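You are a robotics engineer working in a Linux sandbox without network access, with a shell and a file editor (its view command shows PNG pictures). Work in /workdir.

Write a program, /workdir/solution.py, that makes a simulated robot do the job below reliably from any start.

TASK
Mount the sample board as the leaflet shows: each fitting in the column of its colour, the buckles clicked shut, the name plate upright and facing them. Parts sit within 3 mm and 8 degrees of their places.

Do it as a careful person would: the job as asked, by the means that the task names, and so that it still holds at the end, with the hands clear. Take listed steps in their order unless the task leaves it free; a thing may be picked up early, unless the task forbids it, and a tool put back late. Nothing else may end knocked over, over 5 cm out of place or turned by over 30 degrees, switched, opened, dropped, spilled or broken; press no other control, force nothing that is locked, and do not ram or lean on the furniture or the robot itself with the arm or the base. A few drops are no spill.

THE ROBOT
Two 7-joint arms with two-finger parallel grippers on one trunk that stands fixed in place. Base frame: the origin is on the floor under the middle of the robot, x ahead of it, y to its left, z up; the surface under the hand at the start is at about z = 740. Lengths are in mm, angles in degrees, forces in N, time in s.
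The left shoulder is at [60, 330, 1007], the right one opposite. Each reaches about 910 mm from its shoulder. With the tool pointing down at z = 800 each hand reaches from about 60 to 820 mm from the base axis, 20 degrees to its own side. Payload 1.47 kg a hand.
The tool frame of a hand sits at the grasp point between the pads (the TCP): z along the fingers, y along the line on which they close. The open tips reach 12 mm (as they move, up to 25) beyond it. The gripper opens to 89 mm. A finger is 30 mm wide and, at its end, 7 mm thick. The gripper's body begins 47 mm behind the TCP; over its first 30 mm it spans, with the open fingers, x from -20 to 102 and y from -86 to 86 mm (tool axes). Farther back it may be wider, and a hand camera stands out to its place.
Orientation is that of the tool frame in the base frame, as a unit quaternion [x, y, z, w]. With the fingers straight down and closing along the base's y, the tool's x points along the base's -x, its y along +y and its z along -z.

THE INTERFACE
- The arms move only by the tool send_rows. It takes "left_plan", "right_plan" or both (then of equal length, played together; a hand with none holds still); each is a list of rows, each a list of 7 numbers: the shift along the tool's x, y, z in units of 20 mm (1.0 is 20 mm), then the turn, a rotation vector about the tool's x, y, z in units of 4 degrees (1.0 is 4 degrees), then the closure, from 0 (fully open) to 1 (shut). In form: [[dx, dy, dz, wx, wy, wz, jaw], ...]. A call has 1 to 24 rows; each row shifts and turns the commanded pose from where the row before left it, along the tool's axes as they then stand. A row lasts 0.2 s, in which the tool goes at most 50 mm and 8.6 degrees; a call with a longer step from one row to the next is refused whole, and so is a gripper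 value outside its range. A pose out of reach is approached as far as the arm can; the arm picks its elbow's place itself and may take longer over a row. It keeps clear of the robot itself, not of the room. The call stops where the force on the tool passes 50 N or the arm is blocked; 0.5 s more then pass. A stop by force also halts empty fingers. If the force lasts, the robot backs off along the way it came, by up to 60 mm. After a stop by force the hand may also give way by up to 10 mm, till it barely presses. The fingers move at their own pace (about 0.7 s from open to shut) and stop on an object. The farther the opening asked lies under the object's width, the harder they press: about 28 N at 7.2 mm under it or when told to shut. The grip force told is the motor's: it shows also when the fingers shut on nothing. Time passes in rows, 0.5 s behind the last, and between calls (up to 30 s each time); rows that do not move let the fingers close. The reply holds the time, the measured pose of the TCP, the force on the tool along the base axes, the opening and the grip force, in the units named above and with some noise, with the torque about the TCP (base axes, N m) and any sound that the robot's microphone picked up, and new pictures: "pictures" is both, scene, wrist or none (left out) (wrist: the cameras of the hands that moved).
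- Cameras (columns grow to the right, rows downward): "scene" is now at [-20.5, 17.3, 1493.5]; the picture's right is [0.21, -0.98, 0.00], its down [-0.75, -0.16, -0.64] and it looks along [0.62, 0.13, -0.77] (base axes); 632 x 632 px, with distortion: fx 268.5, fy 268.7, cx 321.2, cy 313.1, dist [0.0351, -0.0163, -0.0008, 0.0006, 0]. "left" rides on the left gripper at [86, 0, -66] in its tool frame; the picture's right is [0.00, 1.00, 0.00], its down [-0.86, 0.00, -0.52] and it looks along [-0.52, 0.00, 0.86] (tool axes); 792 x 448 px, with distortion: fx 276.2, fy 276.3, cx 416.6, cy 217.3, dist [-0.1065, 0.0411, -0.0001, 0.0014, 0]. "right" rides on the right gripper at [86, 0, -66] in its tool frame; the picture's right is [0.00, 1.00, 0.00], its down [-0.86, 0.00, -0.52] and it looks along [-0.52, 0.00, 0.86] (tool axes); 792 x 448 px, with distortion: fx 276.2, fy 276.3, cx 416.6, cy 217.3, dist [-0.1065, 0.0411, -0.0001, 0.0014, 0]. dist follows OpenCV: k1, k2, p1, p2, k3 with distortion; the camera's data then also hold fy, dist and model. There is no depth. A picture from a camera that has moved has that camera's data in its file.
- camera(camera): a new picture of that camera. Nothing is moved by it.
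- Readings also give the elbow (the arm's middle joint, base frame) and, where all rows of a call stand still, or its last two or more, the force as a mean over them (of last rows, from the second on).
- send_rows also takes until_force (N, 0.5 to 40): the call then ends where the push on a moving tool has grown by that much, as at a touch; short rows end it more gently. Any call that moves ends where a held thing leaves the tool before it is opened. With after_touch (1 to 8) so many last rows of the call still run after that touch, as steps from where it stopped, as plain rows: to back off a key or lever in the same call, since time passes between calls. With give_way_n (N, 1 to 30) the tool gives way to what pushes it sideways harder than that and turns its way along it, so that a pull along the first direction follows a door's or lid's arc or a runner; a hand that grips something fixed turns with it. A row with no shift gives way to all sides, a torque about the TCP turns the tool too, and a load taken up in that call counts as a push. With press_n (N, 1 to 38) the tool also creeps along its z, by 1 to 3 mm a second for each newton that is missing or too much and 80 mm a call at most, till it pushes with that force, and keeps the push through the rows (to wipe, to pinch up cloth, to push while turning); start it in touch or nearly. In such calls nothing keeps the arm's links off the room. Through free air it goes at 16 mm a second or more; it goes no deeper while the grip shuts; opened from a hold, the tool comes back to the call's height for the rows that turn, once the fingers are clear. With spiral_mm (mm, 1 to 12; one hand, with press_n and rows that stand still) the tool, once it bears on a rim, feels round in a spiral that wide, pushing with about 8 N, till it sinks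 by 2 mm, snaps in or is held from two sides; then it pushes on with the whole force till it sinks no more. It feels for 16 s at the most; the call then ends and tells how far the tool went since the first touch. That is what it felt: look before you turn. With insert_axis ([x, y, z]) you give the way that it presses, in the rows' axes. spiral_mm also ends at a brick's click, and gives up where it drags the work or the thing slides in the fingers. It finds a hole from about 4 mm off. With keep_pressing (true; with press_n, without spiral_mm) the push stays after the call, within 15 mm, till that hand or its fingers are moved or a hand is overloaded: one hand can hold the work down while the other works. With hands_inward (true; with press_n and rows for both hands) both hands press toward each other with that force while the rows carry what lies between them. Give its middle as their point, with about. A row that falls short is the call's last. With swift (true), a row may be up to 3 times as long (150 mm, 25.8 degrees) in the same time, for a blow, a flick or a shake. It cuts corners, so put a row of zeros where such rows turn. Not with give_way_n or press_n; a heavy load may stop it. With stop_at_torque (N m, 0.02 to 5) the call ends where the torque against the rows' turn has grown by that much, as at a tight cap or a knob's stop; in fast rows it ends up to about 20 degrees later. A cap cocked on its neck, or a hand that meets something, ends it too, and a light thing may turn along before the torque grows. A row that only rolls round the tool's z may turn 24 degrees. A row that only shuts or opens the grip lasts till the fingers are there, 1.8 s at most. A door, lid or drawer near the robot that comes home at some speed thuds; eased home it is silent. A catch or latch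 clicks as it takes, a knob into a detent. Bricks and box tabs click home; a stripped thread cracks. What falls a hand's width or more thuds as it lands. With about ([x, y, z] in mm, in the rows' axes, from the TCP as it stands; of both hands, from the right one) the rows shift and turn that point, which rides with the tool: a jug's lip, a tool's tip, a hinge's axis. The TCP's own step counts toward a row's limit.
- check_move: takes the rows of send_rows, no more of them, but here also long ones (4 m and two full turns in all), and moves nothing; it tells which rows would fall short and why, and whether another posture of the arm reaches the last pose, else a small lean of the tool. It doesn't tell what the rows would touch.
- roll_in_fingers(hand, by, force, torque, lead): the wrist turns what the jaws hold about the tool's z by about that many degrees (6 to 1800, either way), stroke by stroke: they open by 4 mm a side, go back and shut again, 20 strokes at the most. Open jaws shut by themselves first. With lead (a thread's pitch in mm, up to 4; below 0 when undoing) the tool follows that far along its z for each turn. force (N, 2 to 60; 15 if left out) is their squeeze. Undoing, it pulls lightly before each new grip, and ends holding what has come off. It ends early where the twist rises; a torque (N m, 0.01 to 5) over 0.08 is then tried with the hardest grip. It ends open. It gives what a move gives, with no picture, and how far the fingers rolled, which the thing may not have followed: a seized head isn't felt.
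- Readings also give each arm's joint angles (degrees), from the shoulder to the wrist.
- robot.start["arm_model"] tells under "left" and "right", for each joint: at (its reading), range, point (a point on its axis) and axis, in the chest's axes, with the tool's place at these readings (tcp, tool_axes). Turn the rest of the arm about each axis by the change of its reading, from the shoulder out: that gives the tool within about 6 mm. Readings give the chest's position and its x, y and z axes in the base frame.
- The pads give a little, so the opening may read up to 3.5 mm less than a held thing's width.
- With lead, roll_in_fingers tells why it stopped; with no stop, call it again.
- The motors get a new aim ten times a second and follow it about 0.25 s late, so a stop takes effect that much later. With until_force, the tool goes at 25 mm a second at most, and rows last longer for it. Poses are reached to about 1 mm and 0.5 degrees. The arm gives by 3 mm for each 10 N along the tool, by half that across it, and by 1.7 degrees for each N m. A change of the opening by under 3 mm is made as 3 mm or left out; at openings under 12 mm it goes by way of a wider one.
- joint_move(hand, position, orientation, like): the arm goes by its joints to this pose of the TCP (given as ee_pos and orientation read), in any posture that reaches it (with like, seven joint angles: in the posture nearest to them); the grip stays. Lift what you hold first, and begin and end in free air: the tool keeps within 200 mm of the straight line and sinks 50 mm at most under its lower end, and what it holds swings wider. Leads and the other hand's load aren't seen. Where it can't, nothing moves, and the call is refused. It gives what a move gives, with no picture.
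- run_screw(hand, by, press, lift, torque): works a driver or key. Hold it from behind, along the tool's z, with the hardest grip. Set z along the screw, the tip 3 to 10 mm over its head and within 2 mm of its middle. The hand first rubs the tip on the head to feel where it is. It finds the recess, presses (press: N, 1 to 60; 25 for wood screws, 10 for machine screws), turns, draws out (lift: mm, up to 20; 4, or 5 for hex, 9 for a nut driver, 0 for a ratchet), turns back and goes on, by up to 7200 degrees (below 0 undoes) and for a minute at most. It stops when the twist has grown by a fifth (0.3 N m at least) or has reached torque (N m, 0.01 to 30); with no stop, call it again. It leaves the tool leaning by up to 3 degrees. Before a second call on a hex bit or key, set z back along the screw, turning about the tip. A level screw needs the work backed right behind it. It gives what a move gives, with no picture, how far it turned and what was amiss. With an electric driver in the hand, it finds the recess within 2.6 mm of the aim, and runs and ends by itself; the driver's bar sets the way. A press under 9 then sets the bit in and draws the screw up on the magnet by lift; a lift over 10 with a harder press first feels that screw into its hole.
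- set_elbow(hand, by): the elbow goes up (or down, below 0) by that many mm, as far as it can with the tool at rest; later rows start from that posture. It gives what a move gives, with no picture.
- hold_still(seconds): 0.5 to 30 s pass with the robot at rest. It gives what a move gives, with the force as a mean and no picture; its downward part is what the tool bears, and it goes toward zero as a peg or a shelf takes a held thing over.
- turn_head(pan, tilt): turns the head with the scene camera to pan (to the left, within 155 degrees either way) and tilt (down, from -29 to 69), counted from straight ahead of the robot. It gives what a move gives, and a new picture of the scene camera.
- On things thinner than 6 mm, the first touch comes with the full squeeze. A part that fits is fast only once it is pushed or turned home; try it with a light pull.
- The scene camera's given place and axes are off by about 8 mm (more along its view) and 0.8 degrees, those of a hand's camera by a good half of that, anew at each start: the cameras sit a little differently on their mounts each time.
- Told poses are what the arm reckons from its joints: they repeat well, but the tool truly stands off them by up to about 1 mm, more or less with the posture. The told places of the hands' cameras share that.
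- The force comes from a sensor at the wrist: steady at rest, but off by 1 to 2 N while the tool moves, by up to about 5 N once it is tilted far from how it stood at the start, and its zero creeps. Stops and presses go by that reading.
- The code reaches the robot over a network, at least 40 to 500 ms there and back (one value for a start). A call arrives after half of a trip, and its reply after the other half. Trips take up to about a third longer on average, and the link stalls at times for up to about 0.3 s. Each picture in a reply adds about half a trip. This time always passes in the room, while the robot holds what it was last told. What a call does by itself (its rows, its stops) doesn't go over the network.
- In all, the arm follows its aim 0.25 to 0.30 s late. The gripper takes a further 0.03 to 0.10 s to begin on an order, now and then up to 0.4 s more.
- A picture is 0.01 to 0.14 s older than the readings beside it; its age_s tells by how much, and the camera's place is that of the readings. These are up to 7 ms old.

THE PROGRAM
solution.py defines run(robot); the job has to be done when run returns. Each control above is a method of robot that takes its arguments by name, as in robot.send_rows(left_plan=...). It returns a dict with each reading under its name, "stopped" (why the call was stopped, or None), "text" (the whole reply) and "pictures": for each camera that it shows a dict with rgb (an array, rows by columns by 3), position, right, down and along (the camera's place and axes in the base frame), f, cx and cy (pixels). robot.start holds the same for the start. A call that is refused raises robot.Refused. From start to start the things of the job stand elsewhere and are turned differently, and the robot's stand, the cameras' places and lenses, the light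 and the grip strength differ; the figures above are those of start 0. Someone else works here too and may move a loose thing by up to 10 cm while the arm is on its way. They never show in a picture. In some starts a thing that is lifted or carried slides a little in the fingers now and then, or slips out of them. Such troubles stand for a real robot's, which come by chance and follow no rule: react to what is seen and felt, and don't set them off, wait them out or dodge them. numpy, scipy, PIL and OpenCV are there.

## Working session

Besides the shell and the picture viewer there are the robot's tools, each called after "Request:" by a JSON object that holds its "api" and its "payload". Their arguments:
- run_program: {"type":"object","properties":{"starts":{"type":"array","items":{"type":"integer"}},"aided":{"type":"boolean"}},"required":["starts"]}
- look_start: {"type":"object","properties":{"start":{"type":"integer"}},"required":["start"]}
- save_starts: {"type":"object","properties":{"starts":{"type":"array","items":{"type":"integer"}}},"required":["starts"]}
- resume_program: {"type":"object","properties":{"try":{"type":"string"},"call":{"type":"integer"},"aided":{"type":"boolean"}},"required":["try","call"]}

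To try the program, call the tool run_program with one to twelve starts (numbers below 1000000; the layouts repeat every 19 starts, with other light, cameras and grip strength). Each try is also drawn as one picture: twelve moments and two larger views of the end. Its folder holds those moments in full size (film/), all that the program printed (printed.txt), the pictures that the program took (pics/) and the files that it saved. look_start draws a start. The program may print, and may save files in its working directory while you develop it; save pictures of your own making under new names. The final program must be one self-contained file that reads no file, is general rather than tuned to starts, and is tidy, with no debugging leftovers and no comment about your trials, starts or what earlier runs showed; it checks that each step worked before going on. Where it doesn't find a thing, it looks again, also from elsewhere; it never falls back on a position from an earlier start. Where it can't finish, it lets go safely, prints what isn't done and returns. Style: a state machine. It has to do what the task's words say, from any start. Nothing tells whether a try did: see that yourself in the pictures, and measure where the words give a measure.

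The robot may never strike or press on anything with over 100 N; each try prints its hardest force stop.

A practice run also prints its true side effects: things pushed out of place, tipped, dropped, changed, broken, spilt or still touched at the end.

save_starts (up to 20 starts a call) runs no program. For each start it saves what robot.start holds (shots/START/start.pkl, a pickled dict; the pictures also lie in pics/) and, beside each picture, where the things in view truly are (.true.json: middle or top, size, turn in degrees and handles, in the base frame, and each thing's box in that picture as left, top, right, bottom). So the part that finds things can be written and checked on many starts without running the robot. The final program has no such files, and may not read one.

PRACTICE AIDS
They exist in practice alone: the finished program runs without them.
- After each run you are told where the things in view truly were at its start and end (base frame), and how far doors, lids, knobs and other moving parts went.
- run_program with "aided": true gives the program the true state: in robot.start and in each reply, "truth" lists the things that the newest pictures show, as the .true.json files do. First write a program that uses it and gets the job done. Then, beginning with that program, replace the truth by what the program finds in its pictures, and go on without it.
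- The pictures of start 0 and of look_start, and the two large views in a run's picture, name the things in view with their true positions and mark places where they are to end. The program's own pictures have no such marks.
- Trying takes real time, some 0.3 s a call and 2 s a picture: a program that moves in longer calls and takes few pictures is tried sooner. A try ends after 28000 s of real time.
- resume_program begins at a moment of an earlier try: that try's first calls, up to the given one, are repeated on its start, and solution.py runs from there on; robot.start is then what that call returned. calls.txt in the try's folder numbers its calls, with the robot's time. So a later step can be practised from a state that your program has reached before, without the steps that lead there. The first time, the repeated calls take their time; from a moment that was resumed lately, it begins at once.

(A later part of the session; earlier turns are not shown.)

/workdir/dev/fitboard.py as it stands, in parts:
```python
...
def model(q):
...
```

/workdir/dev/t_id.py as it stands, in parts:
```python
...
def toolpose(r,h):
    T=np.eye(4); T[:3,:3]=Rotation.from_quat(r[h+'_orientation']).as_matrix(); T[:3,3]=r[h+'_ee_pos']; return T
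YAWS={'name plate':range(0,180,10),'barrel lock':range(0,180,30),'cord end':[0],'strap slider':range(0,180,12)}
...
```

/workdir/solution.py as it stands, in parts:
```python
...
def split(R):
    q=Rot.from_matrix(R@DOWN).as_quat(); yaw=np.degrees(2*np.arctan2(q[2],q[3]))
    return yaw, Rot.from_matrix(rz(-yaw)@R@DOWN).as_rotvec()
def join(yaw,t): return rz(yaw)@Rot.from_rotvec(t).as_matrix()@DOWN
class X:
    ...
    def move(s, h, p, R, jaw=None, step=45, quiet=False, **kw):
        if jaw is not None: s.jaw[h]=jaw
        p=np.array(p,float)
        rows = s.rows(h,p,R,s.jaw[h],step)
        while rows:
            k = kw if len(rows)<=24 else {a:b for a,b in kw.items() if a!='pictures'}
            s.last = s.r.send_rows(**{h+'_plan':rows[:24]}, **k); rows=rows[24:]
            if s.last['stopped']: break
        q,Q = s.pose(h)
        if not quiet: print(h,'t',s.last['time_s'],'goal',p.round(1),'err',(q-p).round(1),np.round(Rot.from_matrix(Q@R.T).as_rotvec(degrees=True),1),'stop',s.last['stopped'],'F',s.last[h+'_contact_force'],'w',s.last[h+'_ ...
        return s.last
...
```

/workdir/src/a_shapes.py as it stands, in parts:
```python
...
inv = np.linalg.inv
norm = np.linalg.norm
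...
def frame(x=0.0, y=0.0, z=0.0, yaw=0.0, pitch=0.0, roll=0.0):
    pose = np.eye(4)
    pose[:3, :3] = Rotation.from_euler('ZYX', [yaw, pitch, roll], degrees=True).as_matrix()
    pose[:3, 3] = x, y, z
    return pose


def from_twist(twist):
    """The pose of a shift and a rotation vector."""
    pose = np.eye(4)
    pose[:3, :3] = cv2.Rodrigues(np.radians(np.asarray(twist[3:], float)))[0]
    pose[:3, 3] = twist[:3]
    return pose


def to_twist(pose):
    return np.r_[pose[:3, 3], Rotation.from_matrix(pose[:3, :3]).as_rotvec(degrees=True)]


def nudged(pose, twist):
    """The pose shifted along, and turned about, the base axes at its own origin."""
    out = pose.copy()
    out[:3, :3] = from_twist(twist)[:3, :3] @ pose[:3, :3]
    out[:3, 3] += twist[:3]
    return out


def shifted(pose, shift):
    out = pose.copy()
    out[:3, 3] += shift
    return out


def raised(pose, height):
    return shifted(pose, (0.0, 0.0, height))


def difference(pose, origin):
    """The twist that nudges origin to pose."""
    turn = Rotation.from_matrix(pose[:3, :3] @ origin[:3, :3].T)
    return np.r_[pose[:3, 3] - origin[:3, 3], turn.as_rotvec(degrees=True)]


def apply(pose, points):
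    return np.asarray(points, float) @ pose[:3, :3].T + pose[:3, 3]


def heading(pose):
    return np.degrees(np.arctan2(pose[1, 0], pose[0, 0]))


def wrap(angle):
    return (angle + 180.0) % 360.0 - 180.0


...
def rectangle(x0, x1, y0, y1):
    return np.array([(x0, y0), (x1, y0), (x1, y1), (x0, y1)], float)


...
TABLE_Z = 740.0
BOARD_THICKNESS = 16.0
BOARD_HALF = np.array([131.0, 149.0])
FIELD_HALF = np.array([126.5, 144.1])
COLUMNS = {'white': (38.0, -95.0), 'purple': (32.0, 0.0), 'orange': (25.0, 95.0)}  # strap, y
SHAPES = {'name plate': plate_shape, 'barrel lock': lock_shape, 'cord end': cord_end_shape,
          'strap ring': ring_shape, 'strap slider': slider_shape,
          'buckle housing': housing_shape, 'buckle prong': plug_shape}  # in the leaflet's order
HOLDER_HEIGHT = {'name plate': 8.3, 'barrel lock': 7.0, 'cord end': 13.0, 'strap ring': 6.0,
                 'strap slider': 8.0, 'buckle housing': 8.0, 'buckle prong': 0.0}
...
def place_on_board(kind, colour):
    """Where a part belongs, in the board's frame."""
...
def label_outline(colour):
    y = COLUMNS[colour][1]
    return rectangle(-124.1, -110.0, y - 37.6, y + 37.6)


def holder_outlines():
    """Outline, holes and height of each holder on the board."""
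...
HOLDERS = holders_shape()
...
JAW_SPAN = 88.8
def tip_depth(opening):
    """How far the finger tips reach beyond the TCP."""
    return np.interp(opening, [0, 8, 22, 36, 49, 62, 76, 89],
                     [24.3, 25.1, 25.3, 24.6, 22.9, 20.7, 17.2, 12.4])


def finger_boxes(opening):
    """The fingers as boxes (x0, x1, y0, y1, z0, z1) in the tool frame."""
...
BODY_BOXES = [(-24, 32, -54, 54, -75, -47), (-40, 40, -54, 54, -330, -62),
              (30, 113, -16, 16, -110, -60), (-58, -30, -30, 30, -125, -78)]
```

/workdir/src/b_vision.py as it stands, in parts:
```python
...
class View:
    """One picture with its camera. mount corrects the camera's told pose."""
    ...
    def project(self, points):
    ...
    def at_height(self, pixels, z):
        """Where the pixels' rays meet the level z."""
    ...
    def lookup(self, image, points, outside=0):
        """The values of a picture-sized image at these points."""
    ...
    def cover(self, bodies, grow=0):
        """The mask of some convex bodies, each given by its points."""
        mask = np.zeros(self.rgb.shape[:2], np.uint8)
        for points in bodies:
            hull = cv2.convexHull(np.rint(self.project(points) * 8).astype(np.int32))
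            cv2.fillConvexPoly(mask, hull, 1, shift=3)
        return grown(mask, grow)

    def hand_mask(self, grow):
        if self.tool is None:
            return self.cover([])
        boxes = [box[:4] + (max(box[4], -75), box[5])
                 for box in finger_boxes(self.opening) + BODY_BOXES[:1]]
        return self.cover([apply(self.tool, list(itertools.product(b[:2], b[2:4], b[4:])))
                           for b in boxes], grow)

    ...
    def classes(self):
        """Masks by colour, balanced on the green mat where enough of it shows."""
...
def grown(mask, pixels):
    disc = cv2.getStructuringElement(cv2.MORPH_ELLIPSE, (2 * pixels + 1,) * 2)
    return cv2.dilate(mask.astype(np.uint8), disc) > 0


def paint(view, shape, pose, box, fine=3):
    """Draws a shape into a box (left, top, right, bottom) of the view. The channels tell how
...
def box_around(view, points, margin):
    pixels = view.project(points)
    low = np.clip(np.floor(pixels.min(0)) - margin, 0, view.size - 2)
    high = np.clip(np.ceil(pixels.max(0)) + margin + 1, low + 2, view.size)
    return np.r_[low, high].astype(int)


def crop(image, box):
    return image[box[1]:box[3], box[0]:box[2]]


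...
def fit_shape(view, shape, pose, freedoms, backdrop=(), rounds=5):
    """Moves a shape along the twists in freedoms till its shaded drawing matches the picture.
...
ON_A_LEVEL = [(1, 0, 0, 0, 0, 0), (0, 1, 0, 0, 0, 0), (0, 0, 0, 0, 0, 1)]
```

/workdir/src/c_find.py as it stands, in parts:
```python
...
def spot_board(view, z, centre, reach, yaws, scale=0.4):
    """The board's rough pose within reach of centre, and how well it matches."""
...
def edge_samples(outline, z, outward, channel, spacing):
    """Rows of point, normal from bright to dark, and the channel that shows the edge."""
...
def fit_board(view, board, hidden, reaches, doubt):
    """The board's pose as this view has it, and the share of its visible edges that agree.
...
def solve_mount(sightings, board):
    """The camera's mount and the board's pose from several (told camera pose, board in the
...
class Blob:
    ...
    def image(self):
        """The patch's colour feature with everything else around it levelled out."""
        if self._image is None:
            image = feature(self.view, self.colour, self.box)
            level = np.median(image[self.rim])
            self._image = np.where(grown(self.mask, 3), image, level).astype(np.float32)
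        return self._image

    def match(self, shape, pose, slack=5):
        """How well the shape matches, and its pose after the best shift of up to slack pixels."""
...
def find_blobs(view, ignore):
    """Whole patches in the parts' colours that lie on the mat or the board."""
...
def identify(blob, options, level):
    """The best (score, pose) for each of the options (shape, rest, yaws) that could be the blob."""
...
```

```bash
cd /workdir && df -h . | tail -1; du -sh runs/*; head -30 runs/004_start0/calls.txt; cat runs/004_start0/pics/$(ls runs/004_start0/pics | grep -v true | grep json | sed -n 5p); ls runs/004_start0 runs/004_start0/pics | head -30; grep -h -i "stop" runs/003_start0/printed.txt | grep -v "stop None" | head; grep -h "until_force" runs/003_start0/printed.txt | head -5
```

```text
/dev/vda        252G  1.7G   80G   2% /
48M	runs/002_start0
40M	runs/003_start0
62M	runs/004_start0
12M	runs/005_start0
1 4.2 s joint_move
2 6.0 s joint_move
3 7.7 s send_rows
4 8.7 s send_rows
5 8.8 s camera
6 12.0 s send_rows
7 13.0 s send_rows
8 13.2 s camera
9 16.4 s send_rows
10 17.3 s send_rows
11 17.5 s camera
12 22.7 s send_rows
13 23.6 s send_rows
14 23.8 s camera
15 27.0 s send_rows
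16 27.9 s send_rows
17 28.1 s camera
18 31.3 s send_rows
19 32.2 s send_rows
20 32.4 s camera
21 37.6 s send_rows
22 38.5 s send_rows
23 38.6 s camera
24 41.9 s send_rows
25 42.8 s send_rows
26 43.0 s camera
27 46.4 s send_rows
28 47.4 s send_rows
29 47.5 s camera
30 50.7 s send_rows
{"position": [495.9, 169.0, 842.1], "right": [-0.9832, -0.1824, 0.0007], "down": [-0.1555, 0.8396, 0.5205], "along": [-0.0955, 0.5116, -0.8539], "f": 276.2, "cx": 416.6, "cy": 217.3, "fy": 276.3, "dist": [-0.1065, 0.0411, -0.0001, 0.0014, 0], "model": "radial", "age_s": 0.04}runs/004_start0:
calls.txt
film
film.png
log.pkl
pics
printed.txt
solution.py

runs/004_start0/pics:
000_left.json
000_left.png
000_right.json
000_right.png
000_scene.json
000_scene.png
006_left.json
006_left.png
010_left.json
010_left.png
014_left.json
014_left.png
018_left.json
018_left.png
022_left.json
022_left.png
025_left.json
025_left.png
029_left.json
029_left.png
{'stopped': None, 'text': 'left hand would fall short: row 1 (row 1: joint 7 at its end (1 is at the shoulder); short by 61.0 mm and 0.0 degrees; no clear posture reaches the last pose from here; it does with the tool turned by [0.0, -30.0, 0.0] degrees about the base axes)', 'left hand would fall short': 'row 1 (row 1: joint 7 at its end (1 is at the shoulder); short by 61.0 mm and 0.0 degrees; no clear posture reaches the last pose from here; it does with the tool turned by [0.0, -30.0, 0.0] degrees about the base axes)', 'truth': [{'name': 'orange buckle housing', 'centre': [477.0, 431.0, 746.0], 'size': [35.0, 12.0, 46.0], 'yaw': -107.0, 'tilt': 90, 'foot_top_z': [740.0, 752.0]}, {'name': 'orange strap slider', 'centre': [426.0, 332.0, 744.0], 'size': [33.0, 24.0, 8.0], 'yaw': 161.0, 'tilt': 0, 'foot_top_z': [740.0, 748.0]}, {'name': 'orange strap ring',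 'centre': [668.0, 524.0, 744.0], 'size': [34.0, 26.0, 8.0], 'yaw': -119.0, 'tilt': 0, 'foot_top_z': [740.0, 748.0]}, {'name': 'orange barrel lock', 'centre': [507.0, -223.0, 755.0], 'size': [16.0, 16.0, 30.0], 'yaw': -119.0, 'tilt': 0, 'foot_top_z': [740.0, 770.0]}, {'name': 'orange cord end', 'centre': [534.0, -317.0, 749.0], 'size': [16.0, 15.0, 19.0], 'yaw': -10.0, 'tilt': 0, 'foot_top_z': [740.0, 759.0]}, {'name': 'purple buckle housing', 'centre': [579.0, -135.0, 746.0], 'size': [42.0, 12.0, 46.0], 'yaw': -106.0, 'tilt': 90, 'foot_top_z': [740.0, 752.0]}, {'name': 'purple strap slider', 'centre': [737.0, 325.0, 744.0], 'size': [40.0, 24.0, 8.0], 'yaw': 31.0, 'tilt': 0, 'foot_top_z': [740.0, 748.0]}, {'name': 'purple strap ring', 'centre': [595.0, 542.0, 744.0], 'size': [41.0, 28.0, 8.0], 'yaw': 32.0, 'tilt': 0, 'foot_top_z': [740.0, 748.0]}, {'name': 'purple barrel lock', 'centre': [416.0, 3.0, 755.0], 'size': [16.0, 16.0, 30.0], 'yaw': -158.0, 'tilt': 0, 'foot_top_z': [740.0, 770.0]}, {'name': 'purple cord end', 'centre': [553.0, -282.0, 749.0], 'size': [16.0, 15.0, 19.0], 'yaw': 176.0, 'tilt': 0, 'foot_top_z': [740.0, 759.0]}, {'name': 'white buckle housing', 'centre': [528.0, 351.0, 746.0], 'size': [48.0, 12.0, 46.0], 'yaw': -81.0, 'tilt': 90, 'foot_top_z': [740.0, 752.0]}, {'name': 'white strap slider', 'centre': [597.0, -217.0, 744.0], 'size': [46.0, 24.0, 8.0], 'yaw': -152.0, 'tilt': 0, 'foot_top_z': [740.0, 748.0]}, {'name': 'white strap ring', 'centre': [463.0, 551.0, 744.0], 'size': [47.0, 29.0, 8.0], 'yaw': -149.0, 'tilt': 0, 'foot_top_z': [740.0, 748.0]}, {'name': 'white barrel lock', 'centre': [762.0, -338.0, 755.0], 'size': [16.0, 16.0, 30.0], 'yaw': 156.0, 'tilt': 0, 'foot_top_z': [740.0, 770.0]}, {'name': 'white cord end', 'centre': [596.0, 271.0, 749.0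], 'size': [16.0, 15.0, 19.0], 'yaw': -1.0, 'tilt': 0, 'foot_top_z': [740.0, 759.0]}, {'name': 'name plate', 'centre': [736.0, -223.0, 756.0], 'size': [100.0, 10.0, 32.0], 'yaw': 167.0, 'tilt': 0, 'foot_top_z': [740.0, 772.0]}], 'pictures': {}}
left t 37.8 rows 14 [ 0.  0. 28.  0.  0.  0.] 0 {'until_force': 3} -> [640.0, 400.2, 752.4] [ 0.23  0.   -0.34] F [0.1, 0.1, 0.9] w 88.8 0.2 stopped in row 13 (left hand): the force on the tool changed by as much as was asked; the commanded pose now lies on the row's line, as far along as the tool got
left t 44.7 rows 14 [ 0.  0. 28.  0.  0.  0.] 0.15 {'until_force': 3} -> [640.4, 399.1, 757.2] [-0.11  0.11  0.23] F [-0.1, -0.1, 0.6] w 75.9 0.1 stopped in row 11 (left hand): the force on the tool changed by as much as was asked; the commanded pose now lies on the row's line, as far along as the tool got
left t 51.2 rows 14 [ 0.  0. 28.  0.  0.  0.] 0.3 {'until_force': 3} -> [640.3, 400.5, 760.7] [ 0.34  0.11 -0.23] F [-0.2, 0.1, 0.9] w 62.0 0.0 stopped in row 9 (left hand): the force on the tool changed by as much as was asked; the commanded pose now lies on the row's line, as far along as the tool got
left t 57.5 rows 14 [ 0.  0. 28.  0.  0.  0.] 0.45 {'until_force': 3} -> [639.5, 399.8, 762.9] [-0.11 -0.11  0.34] F [-0.4, -0.2, 0.5] w 48.8 0.3 stopped in row 8 (left hand): the force on the tool changed by as much as was asked; the commanded pose now lies on the row's line, as far along as the tool got
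left t 63.6 rows 14 [ 0.  0. 28.  0.  0.  0.] 0.6 {'until_force': 3} -> [640.1, 400.1, 764.6] [-0.11 -0.11 -0.23] F [0.1, -0.1, 0.7] w 36.0 0.1 stopped in row 8 (left hand): the force on the tool changed by as much as was asked; the commanded pose now lies on the row's line, as far along as the tool got
left t 69.7 rows 14 [ 0.  0. 28.  0.  0.  0.] 0.75 {'until_force': 3} -> [640.7, 400.5, 765.3] [-0.11 -0.11 -0.23] F [0.0, -0.2, 0.7] w 22.1 0.0 stopped in row 7 (left hand): the force on the tool changed by as much as was asked; the commanded pose now lies on the row's line, as far along as the tool got
left t 75.2 rows 14 [ 0.  0. 28.  0.  0.  0.] 0.9 {'until_force': 3} -> [639.5, 399.2, 765.1] [-0.23  0.34  0.34] F [-0.1, -0.2, 0.8] w 7.9 0.0 stopped in row 7 (left hand): the force on the tool changed by as much as was asked; the commanded pose now lies on the row's line, as far along as the tool got
left t 81.6 rows 14 [ 0.  0. 28.  0.  0.  0.] 1.0 {'until_force': 3} -> [640.2, 400.4, 764.3] [ 0.11 -0.23 -0.23] F [-0.1, -0.1, 0.8] w 0.0 21.9 stopped in row 7 (left hand): the force on the tool changed by as much as was asked; the commanded pose now lies on the row's line, as far along as the tool got
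left t 90.5 rows 18 [ 0.  0. 36.  0.  0.  0.] 0 {'until_force': 3} -> [519.7, 99.2, 768.4] [-0.23  0.11  0.11] F [0.2, 0.2, 0.7] w 88.4 0.6 stopped in row 13 (left hand): the force on the tool changed by as much as was asked; the commanded pose now lies on the row's line, as far along as the tool got
left t 37.8 rows 14 [ 0.  0. 28.  0.  0.  0.] 0 {'until_force': 3} -> [640.0, 400.2, 752.4] [ 0.23  0.   -0.34] F [0.1, 0.1, 0.9] w 88.8 0.2 stopped in row 13 (left hand): the force on the tool changed by as much as was asked; the commanded pose now lies on the row's line, as far along as the tool got
left t 44.7 rows 14 [ 0.  0. 28.  0.  0.  0.] 0.15 {'until_force': 3} -> [640.4, 399.1, 757.2] [-0.11  0.11  0.23] F [-0.1, -0.1, 0.6] w 75.9 0.1 stopped in row 11 (left hand): the force on the tool changed by as much as was asked; the commanded pose now lies on the row's line, as far along as the tool got
left t 51.2 rows 14 [ 0.  0. 28.  0.  0.  0.] 0.3 {'until_force': 3} -> [640.3, 400.5, 760.7] [ 0.34  0.11 -0.23] F [-0.2, 0.1, 0.9] w 62.0 0.0 stopped in row 9 (left hand): the force on the tool changed by as much as was asked; the commanded pose now lies on the row's line, as far along as the tool got
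left t 57.5 rows 14 [ 0.  0. 28.  0.  0.  0.] 0.45 {'until_force': 3} -> [639.5, 399.8, 762.9] [-0.11 -0.11  0.34] F [-0.4, -0.2, 0.5] w 48.8 0.3 stopped in row 8 (left hand): the force on the tool changed by as much as was asked; the commanded pose now lies on the row's line, as far along as the tool got
left t 63.6 rows 14 [ 0.  0. 28.  0.  0.  0.] 0.6 {'until_force': 3} -> [640.1, 400.1, 764.6] [-0.11 -0.11 -0.23] F [0.1, -0.1, 0.7] w 36.0 0.1 stopped in row 8 (left hand): the force on the tool changed by as much as was asked; the commanded pose now lies on the row's line, as far along as the tool got
```

```bash
cd /workdir && python - <<'E'
import pickle,numpy as np
exec(open('src/a_shapes.py').read())
np.set_printoptions(precision=1,suppress=True,linewidth=200)
for s in range(19):
    st=pickle.load(open(f'shots/{s}/start.pkl','rb')); o=[]
    for h in ('left','right'):
        m=st['arm_model'][h]; T=np.eye(4); T[:3,:3]=np.array(m['tool_axes']).T; T[:3,3]=np.array(m['tcp'])+st['chest position']
        p=st['pictures'][h]; C=np.eye(4); C[:3,:3]=np.column_stack([p['right'],p['down'],p['along']]); C[:3,3]=p['position']
        M=inv(T)@C; o.append(f"{T[:3,3]} {M[:3,3]} {M[:3,2]*100} f{p['f']} J{np.round(st[h+'_joint angles'])[[0,1,2,6]]}")
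    print(s,st['chest position'],*o)
E
```

```text
0 [0.0, 0.0, 1007.0] [ 415.4  203.6 1089.5] [ 86.6   0.2 -66.8] [-51.6   0.   85.6] f276.2 J[  69.  -26.  -38. -145.] [ 382.7  -82.5 1080.6] [ 86.7  -1.  -65.4] [-51.6   0.   85.6] f276.2 J[  46.  -14.   -8. -141.]
1 [0.1, 0.0, 1006.9] [ 388.4   44.7 1081.7] [ 86.9  -0.1 -67. ] [-51.7   0.1  85.6] f276.2 J[  33.   -9.    8. -140.] [ 462.  -325.9  987.6] [ 85.7  -0.9 -65.4] [-51.7   0.1  85.6] f276.2 J[  75.  -34.  -62. -153.]
2 [0.0, -0.0, 1007.0] [ 387.   253.6 1089.1] [ 85.9   0.1 -66.9] [-51.8  -0.   85.5] f276.2 J[  50.  -32.  -27. -152.] [ 437.1 -152.7 1062.3] [ 86.7   1.6 -65.3] [-51.8  -0.   85.5] f276.2 J[  86.  -21.  -51. -140.]
3 [0.0, -0.0, 1007.1] [457.7  68.3 981.3] [ 86.1   0.3 -66.6] [-51.8  -0.1  85.6] f276.2 J[  27.    1.    7. -147.] [ 424.9 -244.1 1027.7] [ 86.8   1.1 -65.5] [-51.8  -0.1  85.6] f276.2 J[  89.  -45.  -56. -134.]
4 [-0.0, -0.1, 1007.0] [ 390.1   33.5 1069.5] [ 85.9   0.2 -66.8] [-51.7  -0.1  85.6] f276.2 J[  37.   -7.    4. -138.] [ 389.6 -365.1 1068.6] [ 87.    1.3 -65.2] [-51.7  -0.   85.6] f276.2 J[-63. -41.  40. 148.]
5 [-0.2, 0.0, 1007.2] [ 389.4   40.8 1089.7] [ 86.3  -0.1 -66.5] [-51.7   0.2  85.6] f276.2 J[  34.   -8.    6. -139.] [ 437.5 -345.1 1017.6] [ 85.2  -0.1 -65.2] [-51.7   0.2  85.6] f276.2 J[  68.  -39.  -54. -154.]
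6 [-0.0, 0.0, 1007.1] [ 430.2  334.1 1046.5] [ 86.4  -0.1 -66.6] [-51.6   0.1  85.7] f276.2 J[-53. -30.  42. 160.] [457.9 -66.  996. ] [ 86.    1.2 -65.3] [-51.6   0.1  85.7] f276.2 J[  28.    0.    6. -146.]
7 [0.1, -0.3, 1007.1] [ 418.2  197.6 1060.1] [ 86.2  -0.  -66.7] [-51.6   0.   85.7] f276.2 J[  38.  -20.  -15. -155.] [ 379.3  -98.  1084.4] [ 87.3   1.5 -64.6] [-51.6   0.   85.7] f276.2 J[  51.  -17.  -13. -140.]
8 [0.1, -0.1, 1007.0] [ 389.9  249.4 1073.5] [ 86.1   0.2 -66.7] [-51.7   0.1  85.6] f276.2 J[  82.  -46.  -45. -134.] [ 450.7 -104.9  981.6] [ 87.5   0.9 -65.4] [-51.8   0.1  85.6] f276.2 J[  30.   -4.    0. -150.]
9 [0.0, 0.0, 1006.8] [ 374.3  116.3 1075.4] [ 86.1  -0.1 -67.1] [-51.7  -0.2  85.6] f276.2 J[  47.  -19.  -10. -142.] [ 423.3 -188.5 1071. ] [ 85.7   1.1 -65.6] [-51.7  -0.2  85.6] f276.2 J[  77.  -26.  -44. -142.]
10 [-0.1, -0.2, 1007.1] [ 449.3  208.5 1089. ] [ 86.1   0.3 -66.7] [-51.7   0.2  85.6] f276.2 J[  63.  -18.  -38. -153.] [ 367.4 -135.6 1083.1] [ 86.7   1.6 -65.4] [-51.7   0.2  85.6] f276.2 J[  60.  -24.  -22. -139.]
11 [0.1, -0.0, 1007.0] [ 441.7  300.5 1027.7] [ 86.8   0.5 -66.9] [-51.7   0.   85.6] f276.2 J[  94.  -59.  -58. -133.] [ 389.9  -43.6 1085. ] [ 87.   -0.9 -65.4] [-51.6   0.   85.6] f276.2 J[  37.   -8.    4. -140.]
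12 [0.0, 0.0, 1007.1] [ 403.7  226.7 1064.1] [ 86.8   0.2 -66.6] [-51.8  -0.   85.6] f276.2 J[  83.  -40.  -47. -135.] [ 450.6 -104.7  988. ] [ 86.5  -1.1 -65.5] [-51.8  -0.   85.6] f276.2 J[  30.   -4.    0. -150.]
13 [0.1, 0.0, 1006.9] [ 488.3   96.2 1021.6] [ 86.5   0.5 -66.8] [-51.9  -0.1  85.5] f276.2 J[  19.    2.   10. -151.] [ 432.7 -375.  1084.5] [ 87.6  -0.3 -65.8] [-51.9  -0.1  85.5] f276.2 J[-61. -29.  41. 155.]
14 [-0.1, 0.1, 1007.1] [473.4 246.4 992.3] [ 86.2  -0.1 -66.7] [-51.7   0.   85.6] f276.2 J[  95.  -38.  -68. -139.] [ 442.5 -135.  1054.5] [ 86.1   1.3 -65.3] [-51.7   0.1  85.6] f276.2 J[  62.  -12.  -32. -148.]
15 [0.0, 0.1, 1007.2] [ 371.2  123.4 1078.7] [ 86.9   0.1 -66.6] [-51.6   0.1  85.6] f276.2 J[  61.  -22.  -22. -138.] [ 470.2 -331.7 1001.7] [ 86.1  -1.3 -65.2] [-51.7   0.   85.6] f276.2 J[  73.  -31.  -62. -156.]
16 [0.1, -0.1, 1007.0] [ 441.2  140.1 1045.6] [ 86.7   0.4 -66.7] [-51.7   0.1  85.6] f276.2 J[  43.  -11.  -15. -151.] [ 408.  -218.  1087.5] [ 87.2  -0.1 -65.8] [-51.7   0.1  85.6] f276.2 J[  79.  -34.  -44. -140.]
17 [0.3, 0.1, 1007.1] [ 437.4  152.5 1002.5] [ 86.4  -0.1 -66.6] [-51.8   0.   85.6] f276.2 J[  40.  -12.  -13. -152.] [ 432.  -167.5 1049.2] [ 86.4   1.2 -65.5] [-51.8   0.   85.5] f276.2 J[  85.  -25.  -50. -139.]
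18 [0.1, -0.1, 1007.0] [ 435.8  156.6 1066.5] [ 87.1   0.3 -67.2] [-51.7   0.   85.6] f276.2 J[  40.  -13.  -13. -152.] [ 419.5 -194.7 1068.9] [ 86.8  -0.9 -65.4] [-51.7   0.   85.6] f276.2 J[  81.  -30.  -47. -139.]
```

```bash
cd /workdir && cat > src/d_hand.py <<'E'


# ---------------------------------------------------------------- the hands

DOWN = np.diag([-1.0, 1.0, -1.0, 1.0])
WRIST_BEHIND, WRIST_ASIDE, ARM_LENGTH = 246.8, 76.0, 645.0
CARRY_Z = 845.0


def split_turn(pose):
    """A tool's orientation as a yaw and a lean (a rotation vector) off straight down."""
    turn = Rotation.from_matrix((pose @ DOWN)[:3, :3])
    _, _, z, w = turn.as_quat()
    yaw = np.degrees(2 * np.arctan2(z, w))
    return yaw, (Rotation.from_euler('z', -yaw, degrees=True) * turn).as_rotvec(degrees=True)


class Hand:
    """One arm with its gripper and camera. Its poses are the told ones raised by lift,
    which puts the table at TABLE_Z."""

    def __init__(self, robot, name, readings):
        self.robot, self.name, self.readings = robot, name, readings
        self.side = 1 if name == 'left' else -1
        self.model = robot.start['arm_model'][name]
        self.chest = np.array(robot.start['chest position'], float)
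        self.lift = 0.0
        self.mount = np.eye(4)
        self.jaw = 0.0
        self.aim = self.tool
        self.parked = False
        self.heard = ''

    @property
    def tool(self):
        pose = np.eye(4)
        pose[:3, :3] = Rotation.from_quat(self.readings[self.name + '_orientation']).as_matrix()
        pose[:3, 3] = self.readings[self.name + '_ee_pos']
        return raised(pose, self.lift)

    @property
    def opening(self):
        return self.readings[self.name + '_width']

    @property
    def force(self):
        return np.array(self.readings[self.name + '_contact_force'])

    @property
    def shoulder(self):
        return self.chest + self.model['point'][0] + (0, 0, self.lift)

    def azimuth(self, point):
        return np.degrees(np.arctan2(point[1] - self.shoulder[1], point[0] - self.shoulder[0]))

    def winding(self, pose):
        """How far the last joint stands from its end, about."""
        return (self.side * (split_turn(pose)[0] - self.azimuth(pose[:3, 3])) + 7) % 360 - 7

    def downward(self, point, winding):
        return frame(*point, self.azimuth(point) + self.side * winding) @ DOWN

    def spare_reach(self, pose):
        offset = pose[:3, 3] - WRIST_BEHIND * pose[:3, 2] - self.shoulder
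        along = offset @ pose[:3, 2]
        return ARM_LENGTH - np.hypot(norm(offset - along * pose[:3, 2]) - WRIST_ASIDE, along)

    def reaches(self, pose):
        lean = norm(split_turn(pose)[1])
        return (self.spare_reach(pose) >= 0 and 6 + lean / 3 <= self.winding(pose) <= 340 - lean / 3
                and norm((pose[:3, 3] - WRIST_BEHIND * pose[:3, 2] - self.shoulder)[:2]) > 195
                and self.side * pose[1, 3] > -240)

    def within_reach(self, pose):
        """The pose, drawn toward the shoulder as far as it has to be."""
        inward = (self.shoulder - pose[:3, 3]) * (1, 1, 0)
        for _ in range(200):
            if self.spare_reach(pose) >= 0:
                break
            pose = shifted(pose, 2 * inward / norm(inward))
        return pose

    def line(self, start, goal, step=40.0, turn=8.0):
        """Poses on the straight way, which turn the wrist the way that it can."""
        yaws = [self.azimuth(p[:3, 3]) + self.side * self.winding(p) for p in (start, goal)]
        leans = [split_turn(p)[1] for p in (start, goal)]
        count = int(np.ceil(max(norm(goal[:3, 3] - start[:3, 3]) / step, 1e-3,
                                (abs(yaws[1] - yaws[0]) + norm(leans[1] - leans[0])) / turn)))
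        return [frame(*(start[:3, 3] + t * (goal[:3, 3] - start[:3, 3])), np.interp(t, (0, 1), yaws))
                @ from_twist(np.r_[0, 0, 0, leans[0] + t * (leans[1] - leans[0])]) @ DOWN
                for t in np.arange(1, count + 1) / count]

    def through(self, start, waypoints, step=40.0):
        return [pose for a, b in zip([start] + waypoints, waypoints) for pose in self.line(a, b, step)]

    def take(self, reply):
        self.readings.update({key: value for key, value in reply.items() if key != 'pictures'})
        self.heard += reply.get('text', '')
        return reply

    def follow(self, poses, **options):
        """Sends the poses as rows. Returns why the robot stopped, or None."""
        self.parked = False
        for first in range(0, len(poses), 24):
            stations = [self.aim] + poses[first:first + 24]
            rows = [(to_twist(inv(a) @ b) / np.repeat((20, 4), 3)).tolist() + [float(self.jaw)]
                    for a, b in zip(stations, stations[1:])]
            reply = self.take(self.robot.send_rows(**{self.name + '_plan': rows}, **options))
            if reply['stopped']:
                self.aim = self.nearest_station(stations)
                return reply['stopped']
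            self.aim = stations[-1]
        return None

    def nearest_station(self, stations):
        """The pose on the way through the stations that the tool got to."""
        tool, best = self.tool, []
        for a, b in zip(stations, stations[1:]):
            scale = np.repeat((1, 3), 3)
            step, done = difference(b, a), difference(tool, a) * scale
            part = np.clip(done @ (step * scale) / (norm(step * scale) ** 2 + 1e-9), 0, 1)
            best.append((norm(done - part * step * scale), nudged(a, part * step)))
        off, pose = min(best, key=lambda entry: entry[0])
        return pose if off < 3 else tool

    def go(self, *waypoints):
        """Moves through free air; true if the tool got there."""
        if self.follow(self.through(self.aim, list(waypoints))):
            return False
        miss = difference(waypoints[-1], self.tool)
        if norm(miss[:3]) > 2.5 or norm(miss[3:]) > 1.5:
            self.aim = self.tool
            if self.follow(self.line(self.aim, waypoints[-1])):
                return False
            miss = difference(waypoints[-1], self.tool)
        return norm(miss[:3]) < 4 and norm(miss[3:]) < 2.5

    def feel(self, shift, force, step):
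        """Moves straight till the push grows by force; true if something stopped it."""
        count = int(np.ceil(norm(shift) / step)) or 1
        poses = [shifted(self.aim, np.array(shift) * (i + 1) / count) for i in range(count)]
        return self.follow(poses, until_force=force) is not None

    def align(self, goal, slack, turn_slack):
        """Brings the measured pose onto goal; true if it is within the slack (mm, degrees).
        The motors pass over tiny steps, so each correction goes by way of a short hop."""
        for attempt in range(7):
            miss = difference(goal, self.tool)
            if norm(miss[:2]) <= slack and abs(miss[5]) <= turn_slack and norm(miss[3:5]) < 0.8:
                return True
            aim = nudged(self.aim, miss * (1.0 if attempt == 0 else 0.7))
            inward = np.sign(self.shoulder - aim[:3, 3])[:2]
            hop = np.r_[2.5 * inward, 3, 0, 0, 1.5 * (abs(miss[5]) > turn_slack)]
            if self.follow(self.line(self.aim, nudged(aim, hop)) + [aim]):
                break
        return False

    def set_opening(self, width):
        self.jaw = float(np.clip(1 - width / JAW_SPAN, 0, 1))
        self.follow([self.aim])

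    def view_of(self, picture):
        picture = dict(picture, position=np.array(picture['position']) + (0, 0, self.lift))
        return View(picture, self.mount, self.tool, self.opening)

    def look(self):
        """A picture with the arm at rest."""
        rows = [[0.0] * 6 + [self.jaw]]
        reply = self.take(self.robot.send_rows(**{self.name + '_plan': rows}, pictures='wrist'))
        return self.view_of(reply['pictures'][self.name])

    def forward_kinematics(self, joints):
        pose = np.eye(4)
        for point, axis, angle in zip(self.model['point'], self.model['axis'],
                                      np.asarray(joints) - self.model['at']):
            turn = from_twist(np.r_[0, 0, 0, np.array(axis) / norm(axis) * angle])
            pose = pose @ frame(*point) @ turn @ frame(*-np.array(point))
        end = frame(*self.model['tcp'])
        end[:3, :3] = np.array(self.model['tool_axes']).T
        return shifted(pose @ end, self.chest + (0, 0, self.lift))

    def tidy_posture(self, pose):
        """Goes to pose by the joints, with the elbow upright over the line to the tool."""
        def misses(joints):
            miss = difference(self.forward_kinematics(joints), pose) * np.repeat((1, 5), 3)
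            return np.r_[miss, joints[2]]

        seed = [-self.side * self.azimuth(pose[:3, 3]), 0, 0, 100, 0, 70, self.winding(pose) - 178]
        joints = least_squares(misses, seed).x
        self.take(self.robot.joint_move(
            hand=self.name, position=raised(pose, -self.lift)[:3, 3].tolist(),
            orientation=Rotation.from_matrix(pose[:3, :3]).as_quat().tolist(), like=joints.tolist()))
        self.aim = pose

    @property
    def twisted(self):
        return abs(self.readings[self.name + '_joint angles'][2]) > 40

    def resting_pose(self):
        return self.downward((340.0, 470.0 * self.side, 950.0), 40)
E
cat > src/e_world.py <<'E'


# ---------------------------------------------------------------- what is known of the table

LEAFLET_HALF_WIDTH, LEAFLET_HEIGHT, LEAFLET_LEAN = 215.0, 270.0, 0.52
CELL = 5.0
CELLS = np.dstack(np.meshgrid(np.arange(100, 1150, CELL), np.arange(-950, 950, CELL), [TABLE_Z],
                              indexing='ij')).reshape(210, 380, 3)


class Grip:
    """A way to hold a part: the tool's pose in the part's frame."""

    def __init__(self, yaw, pitch, centre, width, tip_height, cost):
        turn = frame(yaw=yaw, pitch=pitch) @ DOWN
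        low_side = np.sign(-turn[2, 0])
        tip = tip_depth(width - 1)
        over_centre = turn[:3, :3] @ (low_side * min(15, abs(pitch) / 2), 0, tip)
        lowest = turn[:3, :3] @ (low_side * 15, 0, tip)
        self.pose = shifted(turn, (centre[0] - over_centre[0], centre[1] - over_centre[1],
                                   tip_height - lowest[2]))
        self.width, self.pitch, self.cost = width, pitch, cost + abs(pitch) * 1.5


def grips_for(kind, shape):
    depth, width, _ = shape.high - shape.low
    along, across = (90, 270), (0, 180)
    every = range(0, 360, 15)
    ways = {'name plate': [(along, (0, y), depth, 14, abs(y) / 5) for y in (0, -20, 20)],
            'barrel lock': [((yaw,), (0, 0), 16, 10, 3 * abs(np.sin(np.radians(yaw)))) for yaw in every],
            'cord end': [(every, (0, 0), 15.7, 1.8, 0)],
            'strap ring': [(across, (-4, 0), width, 1.5, 0), (along, (0, 0), depth, 1.5, 1)],
            'strap slider': [(across, (0, 0), width, 1.5, 1), (along, (0, 0), depth, 1.5, 0)],
            'buckle housing': [(across, (-3, 0), width, 2, 0), (along, (0, 0), depth, 2, 2)],
            'buckle prong': [(across, (-25.5, 0), width - 2, 2, 0)]}[kind]
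    return [Grip(yaw, pitch, centre, size, tip, cost)
            for yaws, centre, size, tip, cost in ways for yaw in yaws
            for pitch in (0, -10, 10, -20, 20, -32, 32, -45, 45)]


def surface_points(outline, heights, spacing=4.0):
    """Points on and within the convex hull of an outline, at each of the heights."""
    hull = cv2.convexHull(np.float32(outline))
    corners = hull[:, 0].astype(float)
    points = [row[:2] for row in edge_samples(corners, 0, 1, 0, spacing)] + list(corners)
    (x0, y0), (x1, y1) = corners.min(0), corners.max(0)
    points += [(x, y) for x in np.arange(x0 + 3, x1, 6) for y in np.arange(y0 + 3, y1, 6)
               if cv2.pointPolygonTest(hull, (float(x), float(y)), False) > 0]
    return np.array([(*point, z) for point in points for z in heights])


class Part:
    def __init__(self, kind, colour):
        self.kind, self.colour = kind, colour
        self.name = kind if colour == 'yellow' else f'{colour} {kind}'
        self.shape = SHAPES[kind](COLUMNS.get(colour, (0,))[0])
        self.place = place_on_board(kind, colour)
        self.grips = grips_for(kind, self.shape)
        self.cloud = surface_points(self.shape.points[:, :2], (self.shape.high[2], 1))
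        self.turns = {'cord end': range(0, 360, 15), 'barrel lock': (0, 180),
                      'strap slider': (0, 180)}.get(kind, (0,))
        self.yaws = {'cord end': (0,), 'barrel lock': range(0, 180, 30), 'name plate': range(0, 180, 10),
                     'strap slider': range(0, 180, 12)}.get(kind, range(0, 360, 12))
        self.pose = self.last_seen = None
        self.trust = 0.0
        self.facing = 0.0
        self.mounted = False

    def locate(self, pose, trust):
        self.pose, self.trust, self.last_seen = pose, trust, pose[:3, 3]

    def lose(self):
        self.pose, self.trust, self.facing = None, 0.0, 0.0

    @property
    def middle(self):
        return apply(self.pose, self.shape.middle)


def resolution(view, point):
    """Pixels to the millimetre at a point."""
    return view.focal[0] / norm(np.asarray(point) - view.pose[:3, 3], axis=-1)


def colour_share(view, part, pose):
    """How much of the part's top shows in its colour, or None if it is not all in view."""
    points = apply(pose, part.shape.points)
    box = box_around(view, points, 2)
    if not view.lookup(~view.hand_mask(3), points, False).all():
        return None
    top = paint(view, part.shape, pose, box, 1)[..., 0] > 0.5
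    return crop(view.classes[part.colour], box)[top].mean() if top.any() else None


def read_plate(view, pose):
    """The plate's pose with its lettering at -x, and how plainly the view shows that."""
    sight = apply(inv(pose), view.pose[:3, 3]) - (0, 0, 16)
    side = np.sign(sight[0])
    y, z = np.meshgrid(np.arange(-44, 44.1, 0.5), np.arange(8, 24.1, 0.5))
    face = apply(pose, np.dstack([np.full_like(y, 5 * side), y, z]))
    pixels = view.project(face)
    area = abs(cv2.contourArea(np.float32([pixels[0, 0], pixels[0, -1], pixels[-1, -1], pixels[-1, 0]])))
    if area < 250 or not view.lookup(~view.hand_mask(3), face, False).all():
        return pose, 0.0
    light = cv2.remap(view.rgb[..., :2].sum(2), pixels.astype(np.float32), None, cv2.INTER_LINEAR)
    paper = (light[:3].mean(0) + light[-3:].mean(0)) / 2
    lettered = np.mean(1 - light[11:-11] / paper) > 0.1
    return (pose @ frame(yaw=180) if lettered == (side > 0) else pose), area


def read_lock(view, part, pose):
    """The lock's pose with its cross hole along x, and how plainly the view shows that."""
    sight = view.pose[:3, 3] - apply(pose, (0, 0, 12))
    toward = np.degrees(np.arctan2(sight[1], sight[0]))
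    upright = frame(*pose[:3, 3], toward)
    angles = np.arange(-66, 66.1, 1.5)
    a, z = np.meshgrid(np.radians(angles), (6.5, 7.5, 10.5, 12, 13.5, 16.5, 17.5))
    skin = apply(upright, np.dstack([8 * np.cos(a), 8 * np.sin(a), z]))
    slant = norm(sight[:2]) / norm(sight)
    plain = slant * resolution(view, pose[:3, 3])
    if slant < 0.35 or plain < 0.4:
        return pose, 0.0
    light = cv2.remap(view.rgb.max(2), view.project(skin).astype(np.float32), None, cv2.INTER_LINEAR)
    dark = gaussian_filter1d(1 - light[2:5].mean(0) / (light[[0, 1, 5, 6]].mean(0) + 1), 4)
    peak = np.argmax(dark)
    if dark[peak] < 0.15:
        return frame(*pose[:3, 3], toward + 90), 0.05 * plain
    weight = np.maximum(dark - dark[peak] / 2, 0) * (np.abs(angles - angles[peak]) < 35)
    aside = np.average(angles, weights=weight)
    return frame(*pose[:3, 3], toward + aside), plain * (1.0 if abs(aside) < 40 else 0.3)


class World:
    """The board, the parts and whatever else stands on the table."""

    def __init__(self):
        self.board = None
        self.parts = [Part('name plate', 'yellow')]
        self.parts += [Part(kind, colour) for kind in list(SHAPES)[1:] for colour in COLUMNS]
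        self.held = None
        self.mat = np.zeros(CELLS.shape[:2], bool)
        self.seen = np.zeros(CELLS.shape[:2], bool)
        self.sharp = np.zeros(CELLS.shape[:2], bool)
        self.leaflet = None
        self.tall = self.clutter = np.zeros((0, 3))
        self.board_points = np.vstack(
            [surface_points(outline, (height,)) for outline, _, height in holder_outlines()]
            + [np.array(edge_samples(rectangle(*np.outer(BOARD_HALF, (-1, 1)).ravel()), 0, 1, 0, 4))[:, :3]])

    def on_board(self, point, margin=0.0):
        return np.all(np.abs(apply(inv(self.board), point)[..., :2]) < BOARD_HALF + margin, -1)

    def level(self, point):
        return TABLE_Z + BOARD_THICKNESS * self.on_board(point)

    def target(self, part):
        return self.board @ part.place

    def cover_of_parts(self, view, parts, grow):
        return view.cover([apply(p.pose, p.shape.points) for p in parts if p.pose is not None], grow)

    def markings(self, view):
        """The mask of all on the board that is not its plain field."""
        def body(outline, z0, z1):
            return apply(self.board, [(x, y, z) for x, y in outline for z in (z0, z1)])

        bodies = [body(outline, 0, height) for outline, _, height in holder_outlines()]
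        bodies += [body(label_outline(colour), 0, 0) for colour in COLUMNS]
        inner, outer = (rectangle(*np.outer(half, (-1, 1)).ravel()) for half in (FIELD_HALF, BOARD_HALF))
        for i in range(4):
            for t in np.arange(0, 1, 0.1):
                ends = [line[i - 1] + u * (line[i] - line[i - 1]) for line in (inner, outer) for u in (t, t + 0.1)]
                bodies.append(np.vstack([body(ends, 0, 0), body(ends[2:], -BOARD_THICKNESS, 0)
                                         if self.faces_camera(view, outer[i - 1], outer[i]) else body(ends, 0, 0)]))
        return view.cover(bodies, 3) | self.cover_of_parts(view, [p for p in self.parts if p.mounted], 4)

    def faces_camera(self, view, a, b):
        eye = apply(inv(self.board), view.pose[:3, 3])[:2]
        return (eye - a) @ np.array([b[1] - a[1], a[0] - b[0]]) > 0

    def map_table(self, view):
        free = ~view.hand_mask(8)
        shown = view.lookup(free, CELLS, False) & (resolution(view, CELLS) > 0.3)
        shown &= (CELLS - view.pose[:3, 3]) @ view.pose[:3, 2] > 0.5 * norm(CELLS - view.pose[:3, 3], axis=-1)
        mat = cv2.morphologyEx(view.classes['mat'].astype(np.uint8), cv2.MORPH_OPEN, np.ones((3, 3), np.uint8))
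        self.mat |= shown & (view.lookup(mat, CELLS) > 0)
        self.seen |= shown
        self.sharp |= shown & (resolution(view, CELLS) > 0.75)

    def table_top(self):
        """The mask of the table's cells."""
        _, labels, stats, _ = cv2.connectedComponentsWithStats(
            cv2.morphologyEx(self.mat.astype(np.uint8), cv2.MORPH_OPEN, np.ones((5, 5), np.uint8)))
        top = np.zeros(self.mat.shape, np.uint8)
        if len(stats) > 1:
            biggest = (labels == 1 + np.argmax(stats[1:, 4])).astype(np.uint8)
            cv2.fillConvexPoly(top, cv2.convexHull(cv2.findNonZero(biggest)), 1)
        return top > 0

    def find_leaflet(self):
        """Finds the leaflet's lower edge: a straight end of the mat, with mat on both sides."""
        state = np.where(self.mat, -1.0, 1.0) * self.seen * ~self.on_board(CELLS, 3)
        half = int(LEAFLET_HALF_WIDTH / CELL)
        kernel = np.zeros((9, 2 * half + 13), np.float32)
        kernel[:4, 6:-6], kernel[5:, 6:-6] = -1, 1
        kernel[5:, :5] = kernel[5:, -5:] = -4
        best = (0.0, None)
        for yaw in np.arange(-40, 40.1, 1.0):
            x, y = np.meshgrid(np.arange(100, 450, CELL), np.arange(-600, 600, CELL), indexing='ij')
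            axes = self.board @ frame(yaw=yaw)
            spots = apply(axes, np.dstack([x, y, 0 * x]))
            cells = ((spots[..., 1::-1] - CELLS[0, 0, 1::-1]) / CELL).astype(np.float32)
            fit = cv2.filter2D(cv2.remap(state.astype(np.float32), cells, None, cv2.INTER_LINEAR), -1,
                               kernel / np.abs(kernel).sum(), borderType=cv2.BORDER_CONSTANT)
            index = np.unravel_index(np.argmax(fit), fit.shape)
            if fit[index] > best[0]:
                best = (fit[index], frame(*spots[index][:2], TABLE_Z, heading(axes)))
        if best[0] > 0.5:
            self.leaflet = best[1]
            y, z = np.meshgrid(np.linspace(-1, 1, 55) * LEAFLET_HALF_WIDTH, np.arange(0, LEAFLET_HEIGHT + 1, 9))
            front = np.c_[z.ravel() * LEAFLET_LEAN, y.ravel(), z.ravel()]
            ends = front[np.abs(front[:, 1]) == LEAFLET_HALF_WIDTH]
            back = ends * (-1, 1, 1) + (2 * LEAFLET_HEIGHT * LEAFLET_LEAN, 0, 0)
            self.tall = apply(self.leaflet, np.vstack([front, back]))
        return best[0]

    def find_clutter(self):
        """Marks what else stands on the table, and the walls that may stand around it."""
        top = self.table_top()
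        odd = ~grown(~top, 2) & self.seen & ~self.mat & ~self.on_board(CELLS, 15)
        for part in self.parts:
            if part.pose is not None:
                odd &= norm(CELLS[..., :2] - part.middle[:2], axis=-1) > norm(part.shape.high[:2]) + 10
        if self.leaflet is not None:
            local = apply(inv(self.leaflet), CELLS)
            odd &= (local[..., 0] < -10) | (np.abs(local[..., 1]) > LEAFLET_HALF_WIDTH + 60)
        odd = cv2.morphologyEx(odd.astype(np.uint8), cv2.MORPH_OPEN, np.ones((7, 7), np.uint8)) > 0
        fence = grown(top, 9) & ~grown(top, 8) & (CELLS[..., 0] > CELLS[top][:, 0].min() + 20)
        self.clutter = np.vstack([CELLS[odd][::3] + (0, 0, 100)]
                                 + [CELLS[fence][::3] + (0, 0, z) for z in (100, 200, 300)])

    def obstacles(self, without):
        """Points on the board and on the parts, but for one."""
        return np.vstack([apply(self.board, self.board_points)]
                         + [apply(p.pose, p.cloud) for p in self.parts
                            if p.pose is not None and p is not without])

    def refine(self, view, part, pose, rounds=4):
        """Fits a part that lies about at pose; returns the pose and the fit's score."""
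        backdrop = [(HOLDERS, self.board)] if self.on_board(pose[:3, 3], 30) else []
        freedoms = ON_A_LEVEL[:2] if part.kind in ('cord end', 'barrel lock') else ON_A_LEVEL
        return fit_shape(view, part.shape, pose, freedoms, backdrop, rounds)

    def record(self, view, part, pose, trust):
        """Notes where a part lies, and which way it faces as far as that shows."""
        if part.pose is None or norm(part.pose[:3, 3] - pose[:3, 3]) > 4 or (
                part.kind == 'name plate' and abs(wrap(2 * (heading(pose) - heading(part.pose)))) > 10):
            part.facing = 0.0
        if part.kind in ('name plate', 'barrel lock'):
            turned, plain = read_plate(view, pose) if part.kind == 'name plate' else read_lock(view, part, pose)
            if plain >= part.facing:
                pose, part.facing = turned, plain
            elif part.kind == 'barrel lock':
                pose = frame(*pose[:3, 3], heading(part.pose))
            elif abs(wrap(heading(pose) - heading(part.pose))) > 90:
                pose = pose @ frame(yaw=180)
        part.locate(pose, trust)

    def track(self, view, part):
        """Looks for a part where it was; true if it is there."""
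        pose, score = self.refine(view, part, part.pose, 6)
        share = colour_share(view, part, pose)
        if score < 0.85 or (share or 0) < 0.5 or norm(difference(pose, part.pose)[:3]) > 6:
            return False
        self.record(view, part, pose, resolution(view, pose[:3, 3]))
        return True

    def observe(self, view, sure=None):
        """Brings the loose parts' poses up to date from a view, but for the one that is sure."""
        loose = [p for p in self.parts if not p.mounted and p is not self.held and p is not sure]
        for part in loose:
            if part.pose is not None and resolution(view, part.middle) > 0.6:
                share = colour_share(view, part, part.pose)
                if share is not None and share < 0.1 and not self.hidden(view, part):
                    part.lose()
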